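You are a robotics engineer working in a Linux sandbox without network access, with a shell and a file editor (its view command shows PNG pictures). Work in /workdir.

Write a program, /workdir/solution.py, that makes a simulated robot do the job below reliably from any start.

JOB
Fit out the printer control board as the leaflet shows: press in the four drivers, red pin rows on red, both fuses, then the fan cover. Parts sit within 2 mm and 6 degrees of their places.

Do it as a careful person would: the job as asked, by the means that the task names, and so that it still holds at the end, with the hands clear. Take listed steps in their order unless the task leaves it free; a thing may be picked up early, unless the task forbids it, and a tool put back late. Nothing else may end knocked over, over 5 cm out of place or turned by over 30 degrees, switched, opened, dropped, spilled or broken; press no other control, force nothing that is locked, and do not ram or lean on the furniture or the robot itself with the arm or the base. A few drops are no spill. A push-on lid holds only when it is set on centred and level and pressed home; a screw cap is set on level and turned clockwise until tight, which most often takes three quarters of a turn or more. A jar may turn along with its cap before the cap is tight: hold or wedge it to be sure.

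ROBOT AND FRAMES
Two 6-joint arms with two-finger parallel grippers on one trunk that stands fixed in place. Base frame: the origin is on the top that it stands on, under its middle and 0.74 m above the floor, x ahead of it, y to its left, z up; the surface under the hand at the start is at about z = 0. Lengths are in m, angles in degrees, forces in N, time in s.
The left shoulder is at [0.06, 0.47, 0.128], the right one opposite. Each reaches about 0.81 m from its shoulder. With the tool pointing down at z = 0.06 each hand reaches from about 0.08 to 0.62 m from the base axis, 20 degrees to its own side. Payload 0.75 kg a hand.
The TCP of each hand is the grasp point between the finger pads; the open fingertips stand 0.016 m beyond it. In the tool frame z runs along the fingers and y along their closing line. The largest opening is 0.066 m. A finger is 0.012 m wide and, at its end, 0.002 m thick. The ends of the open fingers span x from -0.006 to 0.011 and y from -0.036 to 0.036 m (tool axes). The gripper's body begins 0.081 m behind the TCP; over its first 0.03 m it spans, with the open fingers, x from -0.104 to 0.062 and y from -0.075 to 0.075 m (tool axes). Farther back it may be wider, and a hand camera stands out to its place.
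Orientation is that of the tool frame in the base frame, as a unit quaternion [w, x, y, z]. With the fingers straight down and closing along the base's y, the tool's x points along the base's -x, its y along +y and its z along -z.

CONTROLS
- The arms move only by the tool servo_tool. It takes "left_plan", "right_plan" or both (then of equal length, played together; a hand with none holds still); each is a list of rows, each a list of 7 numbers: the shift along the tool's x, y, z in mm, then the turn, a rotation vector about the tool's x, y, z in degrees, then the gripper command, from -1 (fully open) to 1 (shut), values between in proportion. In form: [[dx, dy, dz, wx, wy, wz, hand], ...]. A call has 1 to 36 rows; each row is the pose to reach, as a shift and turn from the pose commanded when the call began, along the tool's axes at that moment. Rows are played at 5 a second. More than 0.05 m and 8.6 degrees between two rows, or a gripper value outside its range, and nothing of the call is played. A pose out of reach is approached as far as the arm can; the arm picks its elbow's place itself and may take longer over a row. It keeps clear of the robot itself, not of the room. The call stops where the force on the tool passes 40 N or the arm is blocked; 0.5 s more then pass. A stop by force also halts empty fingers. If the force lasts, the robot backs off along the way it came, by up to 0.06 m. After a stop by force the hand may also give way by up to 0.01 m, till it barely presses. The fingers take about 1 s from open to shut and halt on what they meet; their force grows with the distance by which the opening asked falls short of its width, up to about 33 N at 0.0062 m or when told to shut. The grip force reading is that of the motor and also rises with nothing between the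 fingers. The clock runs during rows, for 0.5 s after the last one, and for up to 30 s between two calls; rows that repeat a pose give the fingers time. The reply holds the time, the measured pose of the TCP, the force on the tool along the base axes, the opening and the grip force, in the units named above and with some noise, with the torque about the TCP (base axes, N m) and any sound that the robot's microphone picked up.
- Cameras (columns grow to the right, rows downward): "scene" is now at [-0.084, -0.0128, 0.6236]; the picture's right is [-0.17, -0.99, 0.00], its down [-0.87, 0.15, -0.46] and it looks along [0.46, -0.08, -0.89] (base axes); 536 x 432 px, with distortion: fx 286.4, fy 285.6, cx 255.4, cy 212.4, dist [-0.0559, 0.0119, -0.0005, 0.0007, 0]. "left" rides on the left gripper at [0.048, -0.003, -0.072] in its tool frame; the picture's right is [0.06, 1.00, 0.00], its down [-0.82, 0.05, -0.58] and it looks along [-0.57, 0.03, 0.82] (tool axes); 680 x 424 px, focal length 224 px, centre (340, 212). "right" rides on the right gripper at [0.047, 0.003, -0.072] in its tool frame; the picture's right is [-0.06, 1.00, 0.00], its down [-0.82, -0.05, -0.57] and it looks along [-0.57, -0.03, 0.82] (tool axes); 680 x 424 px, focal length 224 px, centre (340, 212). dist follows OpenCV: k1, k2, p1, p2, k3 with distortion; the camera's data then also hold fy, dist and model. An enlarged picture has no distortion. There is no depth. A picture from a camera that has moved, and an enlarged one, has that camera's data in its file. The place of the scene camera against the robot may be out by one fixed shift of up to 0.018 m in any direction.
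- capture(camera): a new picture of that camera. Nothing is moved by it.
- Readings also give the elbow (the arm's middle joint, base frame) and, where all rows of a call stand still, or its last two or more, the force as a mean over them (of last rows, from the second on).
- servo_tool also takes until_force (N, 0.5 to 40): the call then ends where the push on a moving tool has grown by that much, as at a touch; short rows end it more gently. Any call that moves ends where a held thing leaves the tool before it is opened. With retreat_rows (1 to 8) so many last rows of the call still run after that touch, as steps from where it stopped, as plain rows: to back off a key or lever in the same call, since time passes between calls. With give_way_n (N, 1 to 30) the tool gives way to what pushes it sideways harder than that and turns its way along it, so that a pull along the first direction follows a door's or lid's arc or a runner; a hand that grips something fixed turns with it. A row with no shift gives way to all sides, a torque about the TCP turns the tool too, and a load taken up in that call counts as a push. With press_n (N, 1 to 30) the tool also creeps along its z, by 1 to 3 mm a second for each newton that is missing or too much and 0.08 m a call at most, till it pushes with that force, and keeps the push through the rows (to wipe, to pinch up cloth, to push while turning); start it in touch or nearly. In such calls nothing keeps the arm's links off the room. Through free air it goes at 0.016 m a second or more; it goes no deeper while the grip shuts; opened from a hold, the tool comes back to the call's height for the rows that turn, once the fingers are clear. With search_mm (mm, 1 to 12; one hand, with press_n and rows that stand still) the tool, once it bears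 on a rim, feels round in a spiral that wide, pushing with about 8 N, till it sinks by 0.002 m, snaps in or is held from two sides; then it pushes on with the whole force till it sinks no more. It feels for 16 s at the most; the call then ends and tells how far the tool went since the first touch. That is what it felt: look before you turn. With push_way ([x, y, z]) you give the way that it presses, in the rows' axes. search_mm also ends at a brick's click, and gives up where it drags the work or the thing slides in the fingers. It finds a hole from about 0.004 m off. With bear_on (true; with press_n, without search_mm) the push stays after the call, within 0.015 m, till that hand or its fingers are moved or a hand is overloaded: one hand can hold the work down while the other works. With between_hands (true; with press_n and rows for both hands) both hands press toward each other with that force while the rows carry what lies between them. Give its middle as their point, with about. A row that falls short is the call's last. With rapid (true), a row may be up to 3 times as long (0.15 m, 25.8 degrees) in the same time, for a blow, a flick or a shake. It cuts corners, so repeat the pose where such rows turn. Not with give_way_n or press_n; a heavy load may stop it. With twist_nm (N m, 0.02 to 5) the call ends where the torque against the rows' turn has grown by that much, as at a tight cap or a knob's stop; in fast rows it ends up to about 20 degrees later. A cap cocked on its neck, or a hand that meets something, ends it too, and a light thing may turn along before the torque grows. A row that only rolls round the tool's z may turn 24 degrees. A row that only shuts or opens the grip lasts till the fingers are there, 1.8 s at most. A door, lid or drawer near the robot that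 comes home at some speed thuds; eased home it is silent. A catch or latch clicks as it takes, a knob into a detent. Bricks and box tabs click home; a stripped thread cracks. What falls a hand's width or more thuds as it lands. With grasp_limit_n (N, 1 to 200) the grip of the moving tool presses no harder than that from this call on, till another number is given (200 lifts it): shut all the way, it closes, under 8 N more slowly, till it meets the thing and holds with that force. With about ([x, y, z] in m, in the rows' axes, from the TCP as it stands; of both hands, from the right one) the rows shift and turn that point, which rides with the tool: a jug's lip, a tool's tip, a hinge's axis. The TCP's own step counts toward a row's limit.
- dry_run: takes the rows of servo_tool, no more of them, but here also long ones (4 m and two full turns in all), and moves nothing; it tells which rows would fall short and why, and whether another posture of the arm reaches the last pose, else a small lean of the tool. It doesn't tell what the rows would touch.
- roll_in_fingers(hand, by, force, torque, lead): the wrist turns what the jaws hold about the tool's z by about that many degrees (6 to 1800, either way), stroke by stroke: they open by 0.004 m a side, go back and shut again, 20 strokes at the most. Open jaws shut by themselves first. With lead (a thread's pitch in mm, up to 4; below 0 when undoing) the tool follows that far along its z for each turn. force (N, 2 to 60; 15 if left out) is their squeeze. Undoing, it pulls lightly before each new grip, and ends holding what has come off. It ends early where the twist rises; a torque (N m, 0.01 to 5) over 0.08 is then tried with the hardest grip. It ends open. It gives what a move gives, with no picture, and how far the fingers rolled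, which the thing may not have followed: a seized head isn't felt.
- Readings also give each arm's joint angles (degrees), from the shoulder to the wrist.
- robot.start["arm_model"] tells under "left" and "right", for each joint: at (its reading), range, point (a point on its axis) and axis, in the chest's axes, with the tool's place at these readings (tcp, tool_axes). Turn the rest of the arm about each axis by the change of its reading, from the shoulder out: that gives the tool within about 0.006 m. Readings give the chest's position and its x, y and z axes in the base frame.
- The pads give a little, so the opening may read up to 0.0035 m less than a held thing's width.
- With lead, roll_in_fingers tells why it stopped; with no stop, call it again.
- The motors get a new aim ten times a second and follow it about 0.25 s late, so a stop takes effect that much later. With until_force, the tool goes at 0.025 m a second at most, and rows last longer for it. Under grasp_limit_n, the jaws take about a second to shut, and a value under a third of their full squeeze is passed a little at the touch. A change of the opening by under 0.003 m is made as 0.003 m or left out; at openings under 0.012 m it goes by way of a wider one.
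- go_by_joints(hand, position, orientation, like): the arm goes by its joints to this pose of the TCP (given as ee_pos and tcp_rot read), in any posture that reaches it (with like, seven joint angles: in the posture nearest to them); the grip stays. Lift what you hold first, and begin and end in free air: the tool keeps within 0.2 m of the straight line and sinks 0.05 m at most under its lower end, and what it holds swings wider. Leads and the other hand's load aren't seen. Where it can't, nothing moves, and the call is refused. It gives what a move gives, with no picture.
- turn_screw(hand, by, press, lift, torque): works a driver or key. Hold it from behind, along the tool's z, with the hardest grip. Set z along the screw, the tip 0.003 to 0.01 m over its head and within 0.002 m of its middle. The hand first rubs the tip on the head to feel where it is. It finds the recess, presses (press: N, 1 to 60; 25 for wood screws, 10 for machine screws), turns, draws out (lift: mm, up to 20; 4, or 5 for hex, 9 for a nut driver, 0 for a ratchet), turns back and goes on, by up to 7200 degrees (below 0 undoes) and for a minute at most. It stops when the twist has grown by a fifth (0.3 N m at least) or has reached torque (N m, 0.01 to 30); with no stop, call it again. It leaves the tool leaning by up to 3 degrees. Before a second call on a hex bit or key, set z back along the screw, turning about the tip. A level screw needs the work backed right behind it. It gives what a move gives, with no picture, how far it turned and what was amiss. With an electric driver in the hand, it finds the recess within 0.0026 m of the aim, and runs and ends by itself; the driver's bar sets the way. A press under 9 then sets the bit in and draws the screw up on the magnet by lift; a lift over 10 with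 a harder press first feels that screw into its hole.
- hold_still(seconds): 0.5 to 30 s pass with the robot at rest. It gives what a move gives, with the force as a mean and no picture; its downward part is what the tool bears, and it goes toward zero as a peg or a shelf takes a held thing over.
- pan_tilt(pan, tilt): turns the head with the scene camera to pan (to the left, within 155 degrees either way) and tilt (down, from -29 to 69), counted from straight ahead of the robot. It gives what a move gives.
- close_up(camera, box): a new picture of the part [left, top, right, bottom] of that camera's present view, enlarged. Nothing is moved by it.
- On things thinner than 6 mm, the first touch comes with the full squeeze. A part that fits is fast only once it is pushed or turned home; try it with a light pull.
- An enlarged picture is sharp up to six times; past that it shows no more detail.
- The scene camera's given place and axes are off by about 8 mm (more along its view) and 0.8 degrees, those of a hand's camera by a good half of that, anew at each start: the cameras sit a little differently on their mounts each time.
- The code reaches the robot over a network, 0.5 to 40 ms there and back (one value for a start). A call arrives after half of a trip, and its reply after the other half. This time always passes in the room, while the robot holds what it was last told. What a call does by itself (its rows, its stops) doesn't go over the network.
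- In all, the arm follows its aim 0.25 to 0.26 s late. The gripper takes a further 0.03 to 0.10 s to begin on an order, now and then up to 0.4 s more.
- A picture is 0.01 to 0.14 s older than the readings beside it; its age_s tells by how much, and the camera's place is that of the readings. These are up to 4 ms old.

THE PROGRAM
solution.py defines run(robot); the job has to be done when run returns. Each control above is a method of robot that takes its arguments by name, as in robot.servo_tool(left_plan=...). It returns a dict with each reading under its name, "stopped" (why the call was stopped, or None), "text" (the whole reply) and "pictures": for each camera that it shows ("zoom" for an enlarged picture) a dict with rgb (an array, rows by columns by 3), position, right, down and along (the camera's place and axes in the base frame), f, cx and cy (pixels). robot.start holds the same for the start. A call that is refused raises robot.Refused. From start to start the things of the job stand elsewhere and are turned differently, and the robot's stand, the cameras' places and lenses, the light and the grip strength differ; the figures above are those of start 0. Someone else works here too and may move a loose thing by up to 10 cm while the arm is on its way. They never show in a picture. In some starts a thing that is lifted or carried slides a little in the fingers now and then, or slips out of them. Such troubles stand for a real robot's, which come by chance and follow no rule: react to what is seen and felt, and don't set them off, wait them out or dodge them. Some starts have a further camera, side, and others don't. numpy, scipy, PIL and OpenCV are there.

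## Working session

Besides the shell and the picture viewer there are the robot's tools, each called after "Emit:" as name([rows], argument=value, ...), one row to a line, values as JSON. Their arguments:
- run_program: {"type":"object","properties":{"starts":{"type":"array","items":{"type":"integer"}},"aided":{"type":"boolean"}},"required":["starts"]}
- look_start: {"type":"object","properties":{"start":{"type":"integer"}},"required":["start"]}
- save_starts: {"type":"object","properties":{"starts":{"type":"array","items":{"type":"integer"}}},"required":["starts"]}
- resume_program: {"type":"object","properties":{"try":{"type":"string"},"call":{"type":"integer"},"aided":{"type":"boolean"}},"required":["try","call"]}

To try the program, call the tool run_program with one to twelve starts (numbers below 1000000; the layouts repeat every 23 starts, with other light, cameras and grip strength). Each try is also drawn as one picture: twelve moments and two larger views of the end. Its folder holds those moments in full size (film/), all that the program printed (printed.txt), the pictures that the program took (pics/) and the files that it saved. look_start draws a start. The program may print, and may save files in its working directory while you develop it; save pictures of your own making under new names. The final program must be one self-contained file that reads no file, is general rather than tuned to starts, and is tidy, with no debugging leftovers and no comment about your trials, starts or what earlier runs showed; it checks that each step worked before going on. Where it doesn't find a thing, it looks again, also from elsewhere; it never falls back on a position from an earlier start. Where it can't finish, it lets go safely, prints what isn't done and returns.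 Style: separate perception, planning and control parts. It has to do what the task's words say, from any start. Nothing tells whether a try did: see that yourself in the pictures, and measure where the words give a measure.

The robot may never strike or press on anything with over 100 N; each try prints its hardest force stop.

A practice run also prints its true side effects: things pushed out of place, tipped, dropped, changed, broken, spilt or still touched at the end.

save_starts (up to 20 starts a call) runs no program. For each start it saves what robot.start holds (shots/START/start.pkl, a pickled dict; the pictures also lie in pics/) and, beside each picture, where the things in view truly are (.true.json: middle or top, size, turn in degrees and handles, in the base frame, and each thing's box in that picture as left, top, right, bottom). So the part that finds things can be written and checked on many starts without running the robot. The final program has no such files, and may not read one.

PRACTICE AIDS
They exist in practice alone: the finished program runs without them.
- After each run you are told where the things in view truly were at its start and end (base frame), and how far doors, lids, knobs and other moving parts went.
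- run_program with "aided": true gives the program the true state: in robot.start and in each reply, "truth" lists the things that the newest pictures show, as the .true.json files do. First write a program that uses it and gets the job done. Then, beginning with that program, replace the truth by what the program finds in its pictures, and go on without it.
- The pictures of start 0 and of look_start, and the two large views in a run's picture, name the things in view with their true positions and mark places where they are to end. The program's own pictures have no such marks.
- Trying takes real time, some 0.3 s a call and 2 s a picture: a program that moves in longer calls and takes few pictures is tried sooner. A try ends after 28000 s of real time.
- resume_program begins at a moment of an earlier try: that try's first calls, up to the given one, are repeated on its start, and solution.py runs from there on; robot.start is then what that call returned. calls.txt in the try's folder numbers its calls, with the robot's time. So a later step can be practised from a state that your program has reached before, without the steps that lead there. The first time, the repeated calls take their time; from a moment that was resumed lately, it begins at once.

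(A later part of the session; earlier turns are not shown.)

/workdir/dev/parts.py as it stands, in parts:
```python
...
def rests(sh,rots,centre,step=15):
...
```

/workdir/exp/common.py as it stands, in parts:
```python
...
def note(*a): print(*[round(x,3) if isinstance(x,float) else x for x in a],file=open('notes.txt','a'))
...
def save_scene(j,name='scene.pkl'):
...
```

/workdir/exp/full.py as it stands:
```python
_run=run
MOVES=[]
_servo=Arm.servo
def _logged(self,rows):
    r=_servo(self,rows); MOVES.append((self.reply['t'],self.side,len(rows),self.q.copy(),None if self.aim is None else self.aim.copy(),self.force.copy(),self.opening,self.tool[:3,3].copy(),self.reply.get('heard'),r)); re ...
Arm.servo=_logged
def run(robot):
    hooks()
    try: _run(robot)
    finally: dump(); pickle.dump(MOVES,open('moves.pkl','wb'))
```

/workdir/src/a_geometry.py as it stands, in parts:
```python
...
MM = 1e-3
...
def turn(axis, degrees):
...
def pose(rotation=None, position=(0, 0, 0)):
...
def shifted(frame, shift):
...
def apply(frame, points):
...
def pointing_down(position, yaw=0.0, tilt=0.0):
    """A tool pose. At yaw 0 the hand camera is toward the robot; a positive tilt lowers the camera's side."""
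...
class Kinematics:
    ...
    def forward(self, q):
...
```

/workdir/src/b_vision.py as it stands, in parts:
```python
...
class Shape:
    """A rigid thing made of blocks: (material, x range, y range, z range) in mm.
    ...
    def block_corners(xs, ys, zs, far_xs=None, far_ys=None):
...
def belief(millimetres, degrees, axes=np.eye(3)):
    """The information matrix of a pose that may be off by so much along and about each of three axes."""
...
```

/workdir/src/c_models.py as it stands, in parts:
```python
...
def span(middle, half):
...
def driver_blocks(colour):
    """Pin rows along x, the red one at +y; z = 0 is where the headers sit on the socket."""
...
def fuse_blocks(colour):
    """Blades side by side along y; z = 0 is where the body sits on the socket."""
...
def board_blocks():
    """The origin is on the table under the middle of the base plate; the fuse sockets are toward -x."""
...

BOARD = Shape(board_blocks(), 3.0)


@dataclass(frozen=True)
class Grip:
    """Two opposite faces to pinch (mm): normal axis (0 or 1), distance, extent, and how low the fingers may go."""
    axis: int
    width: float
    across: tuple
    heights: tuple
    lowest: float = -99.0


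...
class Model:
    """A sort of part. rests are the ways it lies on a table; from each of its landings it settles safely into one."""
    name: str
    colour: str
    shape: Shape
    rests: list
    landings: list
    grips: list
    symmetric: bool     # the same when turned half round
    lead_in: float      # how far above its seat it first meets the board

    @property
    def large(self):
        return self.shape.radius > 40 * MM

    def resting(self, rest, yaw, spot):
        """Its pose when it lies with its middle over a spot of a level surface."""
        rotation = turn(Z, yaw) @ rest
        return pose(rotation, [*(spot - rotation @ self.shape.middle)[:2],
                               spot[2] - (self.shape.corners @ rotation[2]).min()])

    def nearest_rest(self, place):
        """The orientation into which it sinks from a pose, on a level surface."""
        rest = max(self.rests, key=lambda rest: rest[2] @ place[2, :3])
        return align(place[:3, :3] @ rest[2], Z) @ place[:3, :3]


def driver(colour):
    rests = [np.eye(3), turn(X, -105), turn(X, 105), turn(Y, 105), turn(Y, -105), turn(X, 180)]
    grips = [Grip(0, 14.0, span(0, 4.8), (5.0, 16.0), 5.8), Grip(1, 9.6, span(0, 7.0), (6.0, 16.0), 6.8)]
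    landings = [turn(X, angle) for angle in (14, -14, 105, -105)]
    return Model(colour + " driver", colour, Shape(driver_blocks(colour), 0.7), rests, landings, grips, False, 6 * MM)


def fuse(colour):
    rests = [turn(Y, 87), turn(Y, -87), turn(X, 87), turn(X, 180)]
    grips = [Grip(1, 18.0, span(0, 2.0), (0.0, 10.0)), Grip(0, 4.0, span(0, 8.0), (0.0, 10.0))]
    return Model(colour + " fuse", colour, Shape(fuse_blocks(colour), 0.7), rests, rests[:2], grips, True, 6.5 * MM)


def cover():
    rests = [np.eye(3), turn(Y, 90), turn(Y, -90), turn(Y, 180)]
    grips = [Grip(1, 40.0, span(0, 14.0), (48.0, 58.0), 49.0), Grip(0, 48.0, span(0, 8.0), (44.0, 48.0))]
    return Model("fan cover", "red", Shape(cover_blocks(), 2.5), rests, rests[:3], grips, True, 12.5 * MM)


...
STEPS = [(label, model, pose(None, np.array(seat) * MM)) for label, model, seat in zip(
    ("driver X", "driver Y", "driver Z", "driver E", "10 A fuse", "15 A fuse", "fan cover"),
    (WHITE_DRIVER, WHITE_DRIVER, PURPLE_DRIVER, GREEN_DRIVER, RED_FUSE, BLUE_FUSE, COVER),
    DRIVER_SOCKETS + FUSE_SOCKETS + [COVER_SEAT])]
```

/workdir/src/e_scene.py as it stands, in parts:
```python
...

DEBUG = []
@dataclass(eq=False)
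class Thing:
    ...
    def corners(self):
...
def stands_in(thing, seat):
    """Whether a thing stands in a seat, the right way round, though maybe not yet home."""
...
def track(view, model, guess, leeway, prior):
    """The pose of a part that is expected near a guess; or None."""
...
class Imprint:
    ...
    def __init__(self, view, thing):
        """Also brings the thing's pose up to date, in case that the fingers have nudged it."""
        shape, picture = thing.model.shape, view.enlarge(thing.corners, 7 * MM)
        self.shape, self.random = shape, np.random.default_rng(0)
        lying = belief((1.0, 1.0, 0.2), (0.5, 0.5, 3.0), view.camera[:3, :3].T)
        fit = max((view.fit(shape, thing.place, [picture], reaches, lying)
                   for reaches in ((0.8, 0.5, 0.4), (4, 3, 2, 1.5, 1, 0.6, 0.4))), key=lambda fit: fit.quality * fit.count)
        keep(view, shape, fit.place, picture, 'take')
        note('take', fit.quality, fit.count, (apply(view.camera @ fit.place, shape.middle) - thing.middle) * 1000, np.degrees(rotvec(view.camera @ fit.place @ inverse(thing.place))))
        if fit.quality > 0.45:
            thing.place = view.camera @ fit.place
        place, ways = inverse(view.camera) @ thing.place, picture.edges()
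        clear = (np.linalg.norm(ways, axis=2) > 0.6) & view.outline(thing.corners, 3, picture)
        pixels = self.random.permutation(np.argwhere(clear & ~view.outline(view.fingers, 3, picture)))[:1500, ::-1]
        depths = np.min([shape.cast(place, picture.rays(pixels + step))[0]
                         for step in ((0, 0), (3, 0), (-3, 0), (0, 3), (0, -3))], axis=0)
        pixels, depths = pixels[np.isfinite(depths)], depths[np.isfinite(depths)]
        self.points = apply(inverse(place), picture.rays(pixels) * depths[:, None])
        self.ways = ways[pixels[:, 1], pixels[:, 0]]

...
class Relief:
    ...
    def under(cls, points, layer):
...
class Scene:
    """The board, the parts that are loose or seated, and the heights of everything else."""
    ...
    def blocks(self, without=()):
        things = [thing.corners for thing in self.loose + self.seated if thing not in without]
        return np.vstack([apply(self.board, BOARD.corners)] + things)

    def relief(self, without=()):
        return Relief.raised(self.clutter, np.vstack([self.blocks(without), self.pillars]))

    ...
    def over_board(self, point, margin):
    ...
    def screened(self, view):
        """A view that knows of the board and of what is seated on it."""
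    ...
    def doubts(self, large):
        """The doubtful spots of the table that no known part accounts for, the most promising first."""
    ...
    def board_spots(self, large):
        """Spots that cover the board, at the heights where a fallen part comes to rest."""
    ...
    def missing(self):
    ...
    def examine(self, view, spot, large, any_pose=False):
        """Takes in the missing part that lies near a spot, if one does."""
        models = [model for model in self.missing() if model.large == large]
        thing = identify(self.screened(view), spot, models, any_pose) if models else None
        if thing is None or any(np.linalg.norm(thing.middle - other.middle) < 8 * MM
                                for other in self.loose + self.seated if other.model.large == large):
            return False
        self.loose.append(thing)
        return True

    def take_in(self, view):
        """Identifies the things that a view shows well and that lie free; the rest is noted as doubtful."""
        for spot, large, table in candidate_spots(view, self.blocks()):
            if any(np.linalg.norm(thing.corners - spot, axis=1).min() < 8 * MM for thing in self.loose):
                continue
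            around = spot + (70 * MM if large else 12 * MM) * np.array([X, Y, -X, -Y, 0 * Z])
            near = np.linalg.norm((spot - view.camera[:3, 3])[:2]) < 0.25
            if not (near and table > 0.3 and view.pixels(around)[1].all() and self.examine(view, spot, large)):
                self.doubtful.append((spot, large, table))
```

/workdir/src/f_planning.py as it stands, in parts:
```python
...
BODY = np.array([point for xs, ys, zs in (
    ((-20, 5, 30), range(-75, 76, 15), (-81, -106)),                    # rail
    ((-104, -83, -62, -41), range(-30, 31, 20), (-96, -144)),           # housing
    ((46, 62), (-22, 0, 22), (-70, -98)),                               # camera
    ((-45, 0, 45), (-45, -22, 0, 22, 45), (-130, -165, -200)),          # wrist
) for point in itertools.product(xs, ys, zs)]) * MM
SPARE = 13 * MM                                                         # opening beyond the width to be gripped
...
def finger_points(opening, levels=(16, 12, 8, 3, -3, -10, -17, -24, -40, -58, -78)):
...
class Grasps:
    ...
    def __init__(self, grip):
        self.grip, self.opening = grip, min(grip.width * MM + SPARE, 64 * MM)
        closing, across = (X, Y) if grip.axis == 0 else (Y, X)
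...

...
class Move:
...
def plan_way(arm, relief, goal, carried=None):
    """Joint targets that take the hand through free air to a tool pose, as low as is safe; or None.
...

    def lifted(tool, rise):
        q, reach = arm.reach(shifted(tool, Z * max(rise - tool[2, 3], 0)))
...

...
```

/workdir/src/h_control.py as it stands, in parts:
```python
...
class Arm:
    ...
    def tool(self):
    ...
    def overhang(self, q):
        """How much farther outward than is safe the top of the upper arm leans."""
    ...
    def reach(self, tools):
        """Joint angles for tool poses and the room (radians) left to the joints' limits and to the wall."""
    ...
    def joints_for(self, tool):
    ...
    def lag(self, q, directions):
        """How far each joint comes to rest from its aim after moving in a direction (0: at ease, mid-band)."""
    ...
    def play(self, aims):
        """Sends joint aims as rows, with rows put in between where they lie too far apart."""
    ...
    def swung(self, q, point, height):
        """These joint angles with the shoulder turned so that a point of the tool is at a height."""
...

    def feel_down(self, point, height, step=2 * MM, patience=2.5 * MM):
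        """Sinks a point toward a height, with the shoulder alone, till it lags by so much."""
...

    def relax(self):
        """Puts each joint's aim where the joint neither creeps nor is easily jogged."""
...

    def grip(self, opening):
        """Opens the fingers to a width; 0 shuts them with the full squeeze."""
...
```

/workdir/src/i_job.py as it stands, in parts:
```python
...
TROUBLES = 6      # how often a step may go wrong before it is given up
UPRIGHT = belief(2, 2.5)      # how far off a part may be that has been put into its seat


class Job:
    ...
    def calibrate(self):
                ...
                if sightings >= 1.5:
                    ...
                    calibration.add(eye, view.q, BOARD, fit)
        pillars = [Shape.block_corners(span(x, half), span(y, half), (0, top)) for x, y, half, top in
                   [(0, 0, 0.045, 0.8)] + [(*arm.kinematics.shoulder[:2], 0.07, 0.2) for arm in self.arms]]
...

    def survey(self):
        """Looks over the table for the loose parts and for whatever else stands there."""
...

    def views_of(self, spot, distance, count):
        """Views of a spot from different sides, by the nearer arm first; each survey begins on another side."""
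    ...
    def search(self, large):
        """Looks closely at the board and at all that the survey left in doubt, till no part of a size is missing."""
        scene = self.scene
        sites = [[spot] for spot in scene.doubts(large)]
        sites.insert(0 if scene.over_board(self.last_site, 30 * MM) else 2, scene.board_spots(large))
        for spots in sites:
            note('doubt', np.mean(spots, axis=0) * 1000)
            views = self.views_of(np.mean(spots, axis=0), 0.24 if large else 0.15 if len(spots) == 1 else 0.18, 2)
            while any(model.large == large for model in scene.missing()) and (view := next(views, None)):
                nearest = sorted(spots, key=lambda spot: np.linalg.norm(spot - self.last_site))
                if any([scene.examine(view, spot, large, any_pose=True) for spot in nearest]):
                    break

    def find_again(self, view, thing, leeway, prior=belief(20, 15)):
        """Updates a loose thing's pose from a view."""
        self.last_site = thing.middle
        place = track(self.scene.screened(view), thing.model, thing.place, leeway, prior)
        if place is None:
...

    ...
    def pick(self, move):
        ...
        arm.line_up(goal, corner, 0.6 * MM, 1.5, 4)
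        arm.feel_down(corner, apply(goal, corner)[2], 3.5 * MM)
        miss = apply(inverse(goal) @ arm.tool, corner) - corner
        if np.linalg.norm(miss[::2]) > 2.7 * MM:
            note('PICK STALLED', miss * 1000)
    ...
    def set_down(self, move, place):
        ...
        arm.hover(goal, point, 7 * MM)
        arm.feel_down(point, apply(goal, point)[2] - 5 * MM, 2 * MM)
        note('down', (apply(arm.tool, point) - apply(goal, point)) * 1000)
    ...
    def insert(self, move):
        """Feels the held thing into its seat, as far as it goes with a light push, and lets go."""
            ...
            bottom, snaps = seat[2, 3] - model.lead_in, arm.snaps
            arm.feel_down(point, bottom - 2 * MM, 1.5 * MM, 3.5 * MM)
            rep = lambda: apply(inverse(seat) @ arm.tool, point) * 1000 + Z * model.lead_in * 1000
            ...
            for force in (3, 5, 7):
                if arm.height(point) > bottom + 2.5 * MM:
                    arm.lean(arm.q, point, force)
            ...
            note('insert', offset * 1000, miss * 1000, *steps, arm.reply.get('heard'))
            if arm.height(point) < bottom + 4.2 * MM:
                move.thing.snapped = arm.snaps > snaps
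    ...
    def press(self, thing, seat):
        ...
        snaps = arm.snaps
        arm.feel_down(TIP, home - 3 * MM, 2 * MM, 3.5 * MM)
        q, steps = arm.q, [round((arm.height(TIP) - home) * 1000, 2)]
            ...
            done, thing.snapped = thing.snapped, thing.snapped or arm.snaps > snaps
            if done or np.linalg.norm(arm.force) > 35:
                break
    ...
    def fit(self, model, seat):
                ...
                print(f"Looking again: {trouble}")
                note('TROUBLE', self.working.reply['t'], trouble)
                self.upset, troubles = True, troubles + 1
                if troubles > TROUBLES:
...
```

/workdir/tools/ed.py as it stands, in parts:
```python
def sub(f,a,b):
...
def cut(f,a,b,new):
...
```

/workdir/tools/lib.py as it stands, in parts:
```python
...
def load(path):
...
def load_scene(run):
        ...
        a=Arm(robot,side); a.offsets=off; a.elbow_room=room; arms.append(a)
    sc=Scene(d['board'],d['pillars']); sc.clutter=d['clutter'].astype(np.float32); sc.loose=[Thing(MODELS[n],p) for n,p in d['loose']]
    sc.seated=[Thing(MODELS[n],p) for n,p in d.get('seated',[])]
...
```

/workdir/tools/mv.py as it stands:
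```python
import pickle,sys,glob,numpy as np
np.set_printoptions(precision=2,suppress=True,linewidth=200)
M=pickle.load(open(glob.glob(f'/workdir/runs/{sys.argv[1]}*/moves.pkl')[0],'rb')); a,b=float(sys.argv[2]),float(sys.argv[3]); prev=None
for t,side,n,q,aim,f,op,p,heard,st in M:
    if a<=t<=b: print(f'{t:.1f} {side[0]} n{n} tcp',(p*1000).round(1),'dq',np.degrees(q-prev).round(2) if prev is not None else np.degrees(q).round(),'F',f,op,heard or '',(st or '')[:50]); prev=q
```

```bash
cd /workdir; sed -n 20,33p runs/035_start5/notes.txt | cut -c1-150; ls runs/035_start5/take* | head -5; python3 tools/mv.py 035_start5 300 345;
```

```text
stands [ 0.16 -0.21  1.38] [0.1  0.09 0.33]
press [1.07, 0.92, 0.11, 0.02] 13 True [ 4.7 -9.4 21.2] [0.1  0.53 0.02]
after [-0.08  0.14  0.23] [-0.1  -0.04  0.16]
DONE driver X 246.8
whD(411,-139,7.5;53,105) right grip0 tilt -33->58 to whD(290,-330,12.3;0,14) cost 2.44
again 1.867 0.209
PICK STALLED [ 2.68 -0.74 -3.32]
whD(412,-141,7.5;53,105) left grip0 tilt -37->54 to whD(120,150,12.3;80,14) cost 3.47
again 3.096 0.516
PICK STALLED [ 1.66 -0.65 -2.51]
whD(415,-139,7.5;53,105) right grip0 tilt 3->3 to whD(240,-340,7.5;20,105) cost 3.54
again 2.553 0.35
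take 0.782 483 [-0.31  0.05 -0.11] [-0.13 -0.07  0.03]
pick miss [-0.68  0.3   0.29] opening 0.013
runs/035_start5/take0147.jpg
runs/035_start5/take0188.jpg
runs/035_start5/take0325.jpg
runs/035_start5/take0363.jpg
runs/035_start5/take0460.jpg
300.3 l n12 tcp [ 400.1 -128.1   60.6] dq [-67.  56.  39.  24.  55. 148.] F [-0.2  0.4 -5.1] 0.027  
301.0 l n1 tcp [ 400.2 -129.4   63.9] dq [-0.    0.07 -0.7  -0.24  0.3   0.17] F [-5.2 11.7 -2. ] 0.027  
302.6 l n2 tcp [ 400.3 -129.4   64.4] dq [ 0.01 -0.03 -0.02 -0.02  0.02  0.07] F [-4.1  7.1 -0.7] 0.0659  
313.5 l n34 tcp [269.5 420.1 200.4] dq [  51.75  -83.13   83.05  -20.13   31.76 -158.42] F [ 5.9 -1.8  1.4] 0.0659  
318.9 r n24 tcp [ 404.4 -131.3   63. ] dq [ 59.39  56.79 -42.47  -1.46 -12.17 -90.88] F [-6.7 -7.7  1.1] 0.0659  
320.0 r n1 tcp [ 404.1 -131.7   63.1] dq [ 0.01  0.01 -0.05 -0.04  0.21 -0.04] F [ 1.5  1.4 -0.6] 0.0659  
321.6 r n2 tcp [ 404.3 -131.7   63.4] dq [-0.02 -0.   -0.06  0.    0.04 -0.08] F [-1.6 -1.  -1.4] 0.027  
323.7 r n8 tcp [ 401.5 -131.4   21.3] dq [ 0.24  2.49  4.36  0.22 -7.38  0.02] F [2.1 1.5 3.8] 0.027  
324.4 r n1 tcp [ 400.8 -131.6   17.8] dq [ 0.04  0.39  0.06  0.01 -0.11  0.01] F [-3.9 -3.6  0.5] 0.027  
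325.2 r n1 tcp [ 400.7 -131.7   17.4] dq [ 0.02  0.06 -0.02 -0.04  0.   -0.04] F [-2.6 -1.7  1.9] 0.027  
326.1 r n1 tcp [ 400.7 -131.7   17.2] dq [ 0.02  0.02 -0.01 -0.03  0.01 -0.05] F [ 2.8  3.  -0.7] 0.027  
327.4 r n2 tcp [ 400.6 -131.8   17.3] dq [-0.02 -0.02  0.03  0.04 -0.01 -0.12] F [2.9 2.8 0.7] 0.013  
329.6 r n8 tcp [ 400.3 -132.1   62.9] dq [ 0.03 -3.51 -3.36 -0.23  7.    0.44] F [-0.2 -0.1 -5.1] 0.013  
333.4 r n12 tcp [ 233.5 -327.4   61.6] dq [ -6.54 -44.81  60.52   0.23 -16.93  26.44] F [ 4.4  4.5 -1.2] 0.013  
336.2 r n7 tcp [ 237.  -325.    24.5] dq [ -0.05   5.41   4.09   0.64 -11.52  -1.31] F [0.2 1.1 4. ] 0.013  
337.0 r n1 tcp [ 236.9 -325.    24.3] dq [-0.02  0.02  0.03  0.07 -0.02 -0.03] F [-0.2  0.8  3.7] 0.013  
337.7 r n1 tcp [ 235.5 -325.9   21.5] dq [ 0.06  0.7   0.01 -0.06  0.06  0.04] F [-1.8 -0.8  2. ] 0.013  
338.4 r n1 tcp [ 234.5 -326.9   18.7] dq [-0.02  0.72 -0.01 -0.04  0.03  0.03] F [-2.8 -2.   1.4] 0.013  
339.2 r n1 tcp [ 234.5 -326.7   17.8] dq [ 0.02  0.26 -0.04  0.04 -0.09 -0.01] F [-2.2 -0.7  5.9] 0.013  
339.9 r n1 tcp [ 234.5 -326.7   17.7] dq [ 0.04  0.07 -0.05 -0.06  0.07  0.09] F [-5.3 -4.3 11.6] 0.013  
340.6 r n1 tcp [ 234.1 -326.8   17.5] dq [-0.03  0.09 -0.05  0.1   0.16 -0.05] F [-0.7 -0.2 -3.1] 0.013  
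341.8 r n2 tcp [ 233.7 -327.4   17.8] dq [-0.04 -0.07  0.01 -0.04  0.21 -0.05] F [ 2.5  1.9 -2.8] 0.0266  
344.7 r n12 tcp [ 233.6 -327.8   64.8] dq [ 0.06 -7.74 -4.25 -0.8  11.8   1.4 ] F [ 1.3 -0.5 -6.5] 0.0266  
```

```bash
cd /workdir; python3 tools/mv.py 035_start5 255 272; python3 tools/mv.py 035_start5 288 300.5; python3 - <<'E'
import pickle,numpy as np
M=pickle.load(open('runs/035_start5/moves.pkl','rb')); np.set_printoptions(precision=2,suppress=True,linewidth=200)
for m in M:
    if 262<m[0]<266 or 295<m[0]<298: print(round(m[0],1),np.degrees(m[3]),np.degrees(m[3]-m[4]))
E
```

```text
255.3 l n18 tcp [269.1 419.7 201.2] dq [-15. -27. 122.   4.  88. -10.] F [ 7.  -3.   1.5] 0.0659  
260.9 r n25 tcp [ 396.  -126.6   61.1] dq [ 74.75  58.35 -38.09 -39.06 -11.41 -61.53] F [-4.2 -8.3  1.3] 0.0659  
261.9 r n1 tcp [ 396.5 -126.5   61.2] dq [-0.01  0.    0.01 -0.13 -0.09  0.26] F [ 1.8  2.4 -0.7] 0.0659  
263.4 r n2 tcp [ 395.8 -126.3   61.1] dq [ 0.   -0.02 -0.02  0.26  0.02 -0.06] F [ 1.5  0.  -1.7] 0.027  
265.4 r n7 tcp [ 399.2 -129.4   23.1] dq [-0.44  2.93  3.01 -1.81 -5.62  3.98] F [0.3 2.4 3.9] 0.027  
266.1 r n1 tcp [ 399.5 -128.8   23.4] dq [ 0.12  0.04 -0.02 -0.35 -0.01  0.52] F [-0.4 -1.  -0.7] 0.027  
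266.9 r n1 tcp [ 398.7 -128.5   23.2] dq [ 0.04 -0.02  0.01  0.21 -0.   -0.21] F [-0.6 -1.8 -1.9] 0.027  
267.6 r n1 tcp [ 398.9 -129.    22.1] dq [-0.02  0.15  0.   -0.11  0.05  0.2 ] F [0.3 0.9 2.7] 0.027  
268.3 r n1 tcp [ 398.6 -129.7   19.9] dq [-0.02  0.28 -0.    0.01  0.04 -0.02] F [1.2 2.  2.6] 0.027  
269.1 r n1 tcp [ 398.5 -129.8   19.4] dq [ 0.01  0.01  0.1  -0.04 -0.11  0.31] F [ 3.3  4.4 -1.1] 0.027  
272.0 r n12 tcp [ 398.4 -129.3   64.1] dq [ 0.03 -4.1  -2.33  1.44  5.1  -4.12] F [-0.3  0.5 -4.9] 0.027  
290.5 l n34 tcp [ 396.3 -130.6   60.9] dq [-68.  56.  40.  25.  55. 147.] F [-5.7 15.   0.7] 0.0659  
291.6 l n1 tcp [ 396.2 -130.3   60.7] dq [-0.   -0.04  0.09  0.01  0.03  0.05] F [ 4.6 -9.   0.6] 0.0659  
292.9 l n2 tcp [ 396.1 -130.6   60.9] dq [-0.02  0.06 -0.16  0.02  0.1  -0.04] F [-1.3  3.9 -2.2] 0.027  
295.1 l n8 tcp [ 402.5 -129.2   21.6] dq [ 0.49  2.04  3.93  2.3  -6.27 -3.64] F [ 0.8 -2.9  2.9] 0.027  
295.9 l n1 tcp [ 400.5 -128.5   18.7] dq [ 0.01  0.07  0.1  -0.81  0.28  0.99] F [-1.7  3.3 -1.3] 0.027  
296.6 l n1 tcp [ 400.5 -127.8   17.8] dq [ 0.   -0.    0.14  0.09  0.02 -0.03] F [-1.2  2.7  1.5] 0.027  
297.4 l n1 tcp [ 400.3 -127.6   17.5] dq [-0.    0.06 -0.13 -0.12  0.21  0.11] F [-3.4  7.  -2.1] 0.027  
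300.3 l n12 tcp [ 400.1 -128.1   60.6] dq [-0.02 -2.07 -4.29 -1.96  6.02  3.51] F [-0.2  0.4 -5.1] 0.027  
263.4 [ 59.36  31.15  83.5  -35.32  76.22 -71.75] [ 0.03  1.34  0.31  0.34 -0.03  0.19]
265.4 [ 58.91  34.08  86.51 -37.13  70.6  -67.77] [-0.42  4.27  3.32 -1.47 -5.65  4.18]
295.1 [-67.1   57.84  43.61  26.9   48.8  143.52] [ 0.45  3.86  4.15  2.16 -6.03 -3.63]
295.9 [-67.09  57.91  43.71  26.09  49.09 144.51] [-0.05  0.72 -0.48 -1.    0.81  0.95]
296.6 [-67.08  57.91  43.85  26.17  49.11 144.47] [0.01 1.89 0.52 0.03 0.06 0.03]
297.4 [-67.09  57.98  43.72  26.05  49.32 144.58] [-0.01  0.27  0.29 -0.19  0.34  0.07]
```

```bash
cd /workdir; cat > /tmp/w.py <<'E'
exec(open('/workdir/tools/lib.py').read())
sc,arms=load_scene('035_start3'); rel=sc.relief()
for r in ('035_start3','035_start5'):
    M=pickle.load(open(f'/workdir/runs/{r}/moves.pkl','rb'))
    arm=arms[0]; arm.q=[m for m in M if m[1]=='right'][-1][3]; arm.opening=0.066
    print(r,np.degrees(arm.q).round(),arm.tool[:3,3],arm.overhang(arm.q))
    goal=pointing_down([0.27,-0.42,0.2]); first,last=arm.q,arm.joints_for(goal)
    points=np.vstack([finger_points(0.066),BODY])
    def room(q):
        s=apply(arm.kinematics.forward(q+arm.offsets),points); d=s[:,2]-rel.under(s,rel.coarse); return d.min(),s[d.argmin()]
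    home = arm.joints_for(pointing_down([0.26, arm.outward * 0.22, 0.22]))
    for b in (last,home):
        print(np.degrees(b).round(),[(round(room(q)[0]*1000),round(arm.overhang(q)*1000)) for q in np.linspace(first,b,12)])
        qs=np.linspace(first,b,30); print(room(qs[np.argmin([room(q)[0] for q in qs])]))
E
python3 /tmp/w.py
```

```text
035_start3 [ 13. -27. 121.   2.  85.  10.] [ 0.27 -0.42  0.2 ] -0.09827109629142121
[ 13. -27. 121.   2.  85.  11.] [(184, -98), (184, -98), (184, -98), (184, -98), (184, -98), (184, -98), (184, -98), (184, -98), (184, -97), (184, -97), (184, -97), (184, -97)]
(np.float64(0.18399999999999997), array([ 0.27, -0.39,  0.18]))
[ 51.  -8. 100.   2.  86.  49.] [(184, -98), (188, -92), (190, -88), (193, -84), (196, -82), (198, -81), (199, -81), (201, -82), (202, -84), (203, -88), (192, -92), (167, -98)]
(np.float64(0.16701489257812493), array([ 0.25, -0.19,  0.21]))
035_start5 [ 15. -27. 122.  -1.  90.  14.] [ 0.25 -0.43  0.2 ] -0.09415448262992626
[ 13. -27. 121.   2.  85.  11.] [(182, -94), (182, -94), (182, -95), (182, -95), (182, -95), (182, -95), (183, -96), (183, -96), (183, -96), (183, -97), (184, -97), (184, -97)]
(np.float64(0.1816473014435468), array([ 0.26, -0.4 ,  0.18]))
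[ 51.  -8. 100.   2.  86.  49.] [(182, -94), (185, -89), (188, -85), (191, -82), (193, -80), (196, -79), (198, -80), (199, -81), (201, -84), (202, -88), (187, -92), (167, -98)]
(np.float64(0.16701489257812493), array([ 0.25, -0.19,  0.21]))
```

```bash
cd /workdir; python3 tools/mv.py 035_start5 845 900 | tail -6 | cut -c1-150; python3 tools/mv.py 035_start3 1280 1400 | grep -v "n[12] " | cut -c1-150; sed -i 's/arm=arms\[0\]; arm.q=.*; arm.opening/arm=arms[0]; arm.q=[m for m in M if m[1]=="right" and m[0]<(1301 if r[-1]=="3" else 860)][-1][3]; arm.opening/; s/goal=pointing_down(\[0.27,-0.42,0.2\])/goal=pointing_down([0.29,-0.14,0.19],90,-10)/' /tmp/w.py; python3 /tmp/w.py
```

```text
869.3 r n1 tcp [ 105.5 -204.1   61.5] dq [115.16  42.53  -5.93 -30.42   1.69 -19.43] F [-0.3 -3.1 -1.6] 0.0659  
870.2 r n2 tcp [ 105.5 -203.9   61.6] dq [ 0.01  0.02 -0.04 -0.02  0.02 -0.05] F [-0.7 -4.2 -0.9] 0.0659  
871.0 l n1 tcp [266.9 420.4 201.9] dq [-115.33  -42.56    6.01   30.47   -1.72   19.3 ] F [3.2 0.7 3.1] 0.0659  
871.9 l n2 tcp [266.8 420.4 201.8] dq [-0.   -0.01  0.02 -0.   -0.   -0.  ] F [ 1.1 -0.5  0.9] 0.0659  
877.3 r n24 tcp [ 268.  -418.4  200.5] dq [30.54  0.77 -0.63 -5.02  2.27 24.61] F [5.7 2.4 1.7] 0.0659  
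878.8 l n5 tcp [269.6 419.8 198.4] dq [-30.13   0.5    0.37   4.58  -2.34 -24.16] F [-5.8  0.7 -2.8] 0.0659  
1284.5 r n29 tcp [ 269.5 -420.   200.4] dq [ 13. -28. 121.   2.  85.  11.] F [5.9 1.9 2.3] 0.0661  
1290.8 l n29 tcp [418.8 -19.9  62.7] dq [-72.95  77.49 -77.02  17.46  -8.39 104.73] F [ 2.6 -4.9  2.5] 0.0661  
1297.3 l n29 tcp [270.  419.3 200.3] dq [  45.87  -77.47   77.39  -17.81   10.25 -131.16] F [ 6.9 -2.7  1.6] 0.0661  
1300.7 r n14 tcp [ 559.9 -452.1   64.5] dq [ 15.56  77.46 -77.99   0.83  18.22  14.81] F [-17.4   0.3  -2.2] 0.0661  
1321.2 r n14 tcp [ 269.7 -421.8  200.3] dq [27.01  0.23 -0.47  0.18 -1.7  26.56] F [6.1 0.1 4.1] 0.0661  
1322.8 l n5 tcp [270.6 420.3 200.9] dq [-26.39  -0.21   0.42  -0.26   1.56 -25.95] F [ 0.  -0.4  0.9] 0.0661  
035_start3 [  2.  50.  44.   2. 105.  -1.] [ 0.56 -0.45  0.06] -0.13771953862636782
[ 58.  14.  79.  -4.  94. -35.] [(21, -138), (-94, -157), (-88, -174), (-62, -188), (-19, -199), (28, -208), (83, -213), (137, -214), (147, -213), (157, -209), (166, -202), (174, -192)]
(np.float64(-0.10317086180233664), array([ 0.66, -0.33,  0.14]))
[ 51.  -8. 100.   2.  86.  49.] [(21, -138), (-20, -154), (-60, -167), (-14, -176), (40, -180), (103, -181), (160, -177), (173, -168), (184, -156), (193, -140), (199, -120), (167, -98)]
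(np.float64(-0.06714951996667506), array([ 0.67, -0.38,  0.15]))
035_start5 [ 99.  14. 116. -26.  89. -30.] [ 0.11 -0.21  0.07] -0.2051348450064409
[ 58.  14.  79.  -4.  94. -35.] [(31, -205), (-693, -206), (-676, -206), (-660, -205), (-641, -205), (91, -204), (97, -203), (114, -201), (127, -199), (135, -197), (149, -195), (174, -192)]
(np.float64(-0.6906779719491338), array([ 0.03, -0.05,  0.11]))
[ 51.  -8. 100.   2.  86.  49.] [(31, -205), (-684, -195), (69, -185), (77, -174), (87, -163), (98, -153), (108, -142), (118, -131), (136, -122), (130, -113), (142, -105), (167, -98)]
(np.float64(-0.6804530941097987), array([ 0.05, -0.05,  0.12]))
```

```bash
cd /workdir; cat > /tmp/e2.py <<'E'
exec(open('/workdir/tools/ed.py').read())
f='src/c_models.py'
sub(f,'''BOARD = Shape(board_blocks(), 3.0)
''','''BOARD = Shape(board_blocks(), 3.0)


def robot_blocks(shoulders):
    """The corners, in the base frame, of the camera's mast and of the arms' bases. Each is a stack of round pillars."""
    pillars = [((0, 0), radius, top) for radius, top in ((50, 15), (40, 50), (24, 800))]
    pillars += [(shoulder, radius, top) for shoulder in shoulders for radius, top in ((104, 25), (72, 85), (52, 170))]
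    return np.vstack([apply(pose(turn(Z, yaw), [*spot[:2], 0]),
                            np.array(Shape.block_corners(span(0, radius), span(0, 0.42 * radius), (0, top))) * MM)
                      for spot, radius, top in pillars for yaw in (0, 45, 90, 135)])
''')
sub(f,'''    """Two opposite faces to pinch (mm): normal axis (0 or 1), distance, extent, and how low the fingers may go."""
    axis: int
    width: float
''','''    """Two opposite faces to pinch (mm): normal axis (0 or 1), distance, the opening with which to come,
    the faces' extent, and how low the fingers may go."""
    axis: int
    width: float
    opening: float
''')
sub(f,'Grip(0, 14.0, span','Grip(0, 14.0, 27, span'); sub(f,'Grip(1, 9.6, span','Grip(1, 9.6, 22, span')
sub(f,'Grip(1, 18.0, span','Grip(1, 18.0, 28, span'); sub(f,'Grip(0, 4.0, span','Grip(0, 4.0, 15, span')
sub(f,'Grip(1, 40.0, span','Grip(1, 40.0, 53, span'); sub(f,'Grip(0, 48.0, span','Grip(0, 48.0, 61, span')
sub(f,'''    lead_in: float      # how far above its seat it first meets the board
''','''    lead_in: float      # how far above its seat it first meets the board
    catch: float        # how far above its seat it is safely in, and only a firm push takes it farther
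''')
sub(f,'''    return Model(colour + " driver", colour, Shape(driver_blocks(colour), 0.7), rests, landings, grips, False, 6 * MM)''',
'''    shape = Shape(driver_blocks(colour), 0.7)
    return Model(colour + " driver", colour, shape, rests, landings, grips, False, 6 * MM, 3 * MM)''')
sub(f,'''    return Model(colour + " fuse", colour, Shape(fuse_blocks(colour), 0.7), rests, rests[:2], grips, True, 6.5 * MM)''',
'''    shape = Shape(fuse_blocks(colour), 0.7)
    return Model(colour + " fuse", colour, shape, rests, rests[:2], grips, True, 6.5 * MM, 4.4 * MM)''')
sub(f,'True, 12.5 * MM)','True, 12.5 * MM, 2.5 * MM)')

f='src/f_planning.py'
cut(f,'SPARE = ','RISE = ','')
sub(f,'min(grip.width * MM + SPARE, 64 * MM)','grip.opening * MM')
cut(f,'''    def lifted(tool, rise):''',None,'''    def free(*corners):
        legs = (np.linspace(a, b, int(np.abs(b - a).max() / 0.04) + 2) for a, b in zip(corners, corners[1:]))
        return all(room(q) > needed and arm.overhang(q) < allowed for leg in legs for q in leg)

    def exits(tool, q, height, steps):
        vias = (arm.reach(shifted(tool, step + Z * max(height - tool[2, 3], 0))) for step in steps)
        return [via for via, reach in vias if reach > 0.02 and free(q, via)] or [q]

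    first, last = arm.q, arm.joints_for(goal)
    needed = min(20 * MM, room(first) - 2 * MM, room(last) - 2 * MM)
    allowed = max(arm.overhang(first), arm.overhang(last), 0) + 8 * MM
    home = arm.joints_for(pointing_down([0.26, arm.outward * 0.22, 0.22]))
    sidesteps = [0 * X] + [turn(Z, yaw)[:, 0] * length for length in (0.05, 0.12) for yaw in range(0, 360, 45)]
    for steps, detour, height in itertools.product((sidesteps[:1], sidesteps), ([], [home]), (0, 0.08, 0.11, 0.14, 0.18, 0.23)):
        for out, back in itertools.product(exits(arm.tool, first, height, steps), exits(goal, last, height, steps)):
            if free(out, *detour, back):
                return [out, *detour, back, last]
    return None
''')

f='src/h_control.py'
cut(f,'    def feel_down(','    def relax(','''    def feel_down(self, point, height, step=2 * MM, patience=1.0):
        """Sinks a point, with the shoulder alone, till it is at a height or is held up by more than friction."""
        q, level = self.q, self.height(point)
        radius = np.linalg.norm((apply(self.tool, point) - self.kinematics.shoulder)[:2])
        slack, margin = 0.005 * radius, patience * max(0.0055 * radius, 2.2 * MM)
        while height + 0.4 * MM < (before := self.height(point)) < level + slack + margin:
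            level -= np.clip(before - height, 1 * MM, max(step, 0.004 * radius))
            target = self.swung(q, point, level)
            self.play([target - self.lag(target, self.SHOULDER)])
            if before - self.height(point) > 0.7 * step:
                slack = max(self.height(point) - level, 0.002 * radius)

''')

f='src/e_scene.py'
sub(f,'belief((1.0, 1.0, 0.2), (0.5, 0.5, 3.0)','belief((1.0, 1.0, 0.7), (0.7, 0.7, 3.0)')
sub(f,'''        return np.vstack([apply(self.board, BOARD.corners)] + things)''','''        return np.vstack([apply(self.board, BOARD.corners), self.pillars] + things)''')
sub(f,'''np.vstack([self.blocks(without), self.pillars]))''','''self.blocks(without))''')
sub(f,'''        self.loose.append(thing)
        return True

''','''        self.loose.append(thing)
        return True

    def examine_seats(self, view, large):
        """Takes in the missing parts of a size that stand in their seats."""
        for _, model, seat in STEPS[len(self.seated):]:
            if model.large == large and model in self.missing():
                place = track(self.screened(view), model, shifted(self.board @ seat, Z * 1.5 * MM), 4 * MM, UPRIGHT)
                if place is not None and stands_in(Thing(model, place), self.board @ seat):
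                    self.loose.append(Thing(model, place))

''')
sub(f,'''DEBUG = []
''','''UPRIGHT = belief(2, 6)      # how far off a part may be that has been put into its seat


DEBUG = []
''')

f='src/i_job.py'
sub(f,'''UPRIGHT = belief(2, 2.5)      # how far off a part may be that has been put into its seat
''','')
cut(f,'''        pillars = [Shape''','''    def survey(''','''        self.scene = Scene(self.calibration.board, robot_blocks([arm.kinematics.shoulder for arm in self.arms]))

''')
cut(f,'''        scene = self.scene
        sites =''','''    def find_again''','''        scene = self.scene
        sites = [[spot] for spot in scene.doubts(large)]
        sites.insert(0 if scene.over_board(self.last_site, 30 * MM) else 2, scene.board_spots(large))
        for spots in sites:
            middle = np.mean(spots, axis=0)
            views = self.views_of(middle, 0.24 if large else 0.15 if len(spots) == 1 else 0.18, 2)
            while any(model.large == large for model in scene.missing()) and (view := next(views, None)):
                note('doubt', middle * 1000)
                if middle[2] > 0:
                    scene.examine_seats(view, large)
                nearest = sorted(spots, key=lambda spot: np.linalg.norm(spot - self.last_site))
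                if any([scene.examine(view, spot, large, any_pose=True) for spot in nearest]):
                    break

''')
sub(f,'''        arm.feel_down(corner, apply(goal, corner)[2], 3.5 * MM)
''','''        level = apply(goal, corner)[2]
        flat = np.ptp(thing.corners[:, 2]) < 11 * MM and level < thing.corners[:, 2].min() + 1.5 * MM
        arm.feel_down(corner, level - 3 * MM * flat, 2 * MM, 1.3)
''')
sub(f,'''if np.linalg.norm(miss[::2]) > 2.7 * MM:''','''if abs(miss[0]) > 3.5 * MM or miss[2] < -2.5 * MM:''')
sub(f,'''apply(goal, point)[2] - 5 * MM, 2 * MM)''','''apply(goal, point)[2] - 4 * MM)''')
sub(f,'''bottom - 2 * MM, 1.5 * MM, 3.5 * MM)''','''bottom + model.catch - 1 * MM, 1.5 * MM, 1.2)''')
sub(f,'''if arm.height(point) > bottom + 2.5 * MM:''','''if arm.height(point) > bottom + model.catch:''')
sub(f,'''bottom + 4.2 * MM:''','''bottom + 4.7 * MM:''')
sub(f,'''home - 3 * MM, 2 * MM, 3.5 * MM)''','''home - 3 * MM)''')
sub(f,'''if done or np.linalg''','''if done and force > 15 or np.linalg''')
sub('tools/lib.py',"sc=Scene(d['board'],d['pillars'])","sc=Scene(d['board'],robot_blocks([a.kinematics.shoulder for a in arms]))")
sub('exp/full.py',"    try: _run(robot)\n","    try: _run(robot)\n")
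sub(f,'''                note('TROUBLE', self.working.reply['t'], trouble)
''','''                note('TROUBLE', self.working.reply['t'], trouble); self.scene and save_scene(self)
''')
E
python3 /tmp/e2.py; ./build.sh exp/full.py; cat >> /tmp/w.py <<'E'
    import time; t=time.time(); w=plan_way(arm,rel,goal); print(w and [(arm.kinematics.forward(q+arm.offsets)[:3,3]*1000).round() for q in w],time.time()-t)
E
python3 /tmp/w.py | grep -v "^[(\[] *[n5]"; python3 dev/plan.py 035_start1 | head -8;  python3 dev/plan.py 035_start2 | head -8
```

```text
2057 solution.py
035_start3 [  2.  50.  44.   2. 105.  -1.] [ 0.56 -0.45  0.06] -0.13771953862636782
[array([ 440., -452.,   64.]), array([ 290., -140.,  190.]), array([ 290., -140.,  190.])] 0.03089165687561035
035_start5 [ 99.  14. 116. -26.  89. -30.] [ 0.11 -0.21  0.07] -0.2051348450064409
[array([ 113., -213.,   73.]), array([ 290., -140.,  190.]), array([ 290., -140.,  190.])] 0.0027894973754882812
driver X whD(169,-348,7.5;148,105) right grip0 tilt -7->-7 to whD(120,-260,7.5;-140,105) cost 3.77
driver X whD(120,-260,7.5;-140,105) right grip0 tilt -37->54 to whD(120,-140,12.3;20,14) cost 2.42
driver X whD(120,-140,12.3;20,14) right grip0 tilt -2->12 to SEAT cost 1.10
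driver Y None no plan
driver Z puD(347,-255,9.3;87,105) right grip0 tilt -42->50 to puD(120,-140,12.3;20,14) cost 2.46
driver Z puD(120,-140,12.3;20,14) right grip0 tilt -2->12 to SEAT cost 1.10
driver E grD(458,-31,7.5;-160,105) right grip0 tilt -17->-17 to grD(120,-260,7.5;0,105) cost 3.59
driver E grD(120,-260,7.5;0,105) right grip0 tilt -37->54 to grD(120,-140,12.3;20,14) cost 2.42
driver X None no plan
driver Y None no plan
driver Z puD(116,-2,7.5;14,105) right grip0 tilt -1->-1 to puD(120,-260,7.5;0,105) cost 3.53
driver Z puD(120,-260,7.5;0,105) right grip0 tilt -37->54 to puD(120,-210,12.3;40,14) cost 2.42
driver Z puD(120,-210,12.3;40,14) right grip0 tilt -2->12 to SEAT cost 1.10
driver E grD(252,-314,7.5;-25,105) right grip0 tilt -37->54 to grD(120,-210,12.3;40,14) cost 2.42
driver E grD(120,-210,12.3;40,14) right grip0 tilt -2->12 to SEAT cost 1.10
10 A fuse reF(320,-182,2.2;-144,87) right grip1 tilt -43->44 to SEAT cost 3.19
```

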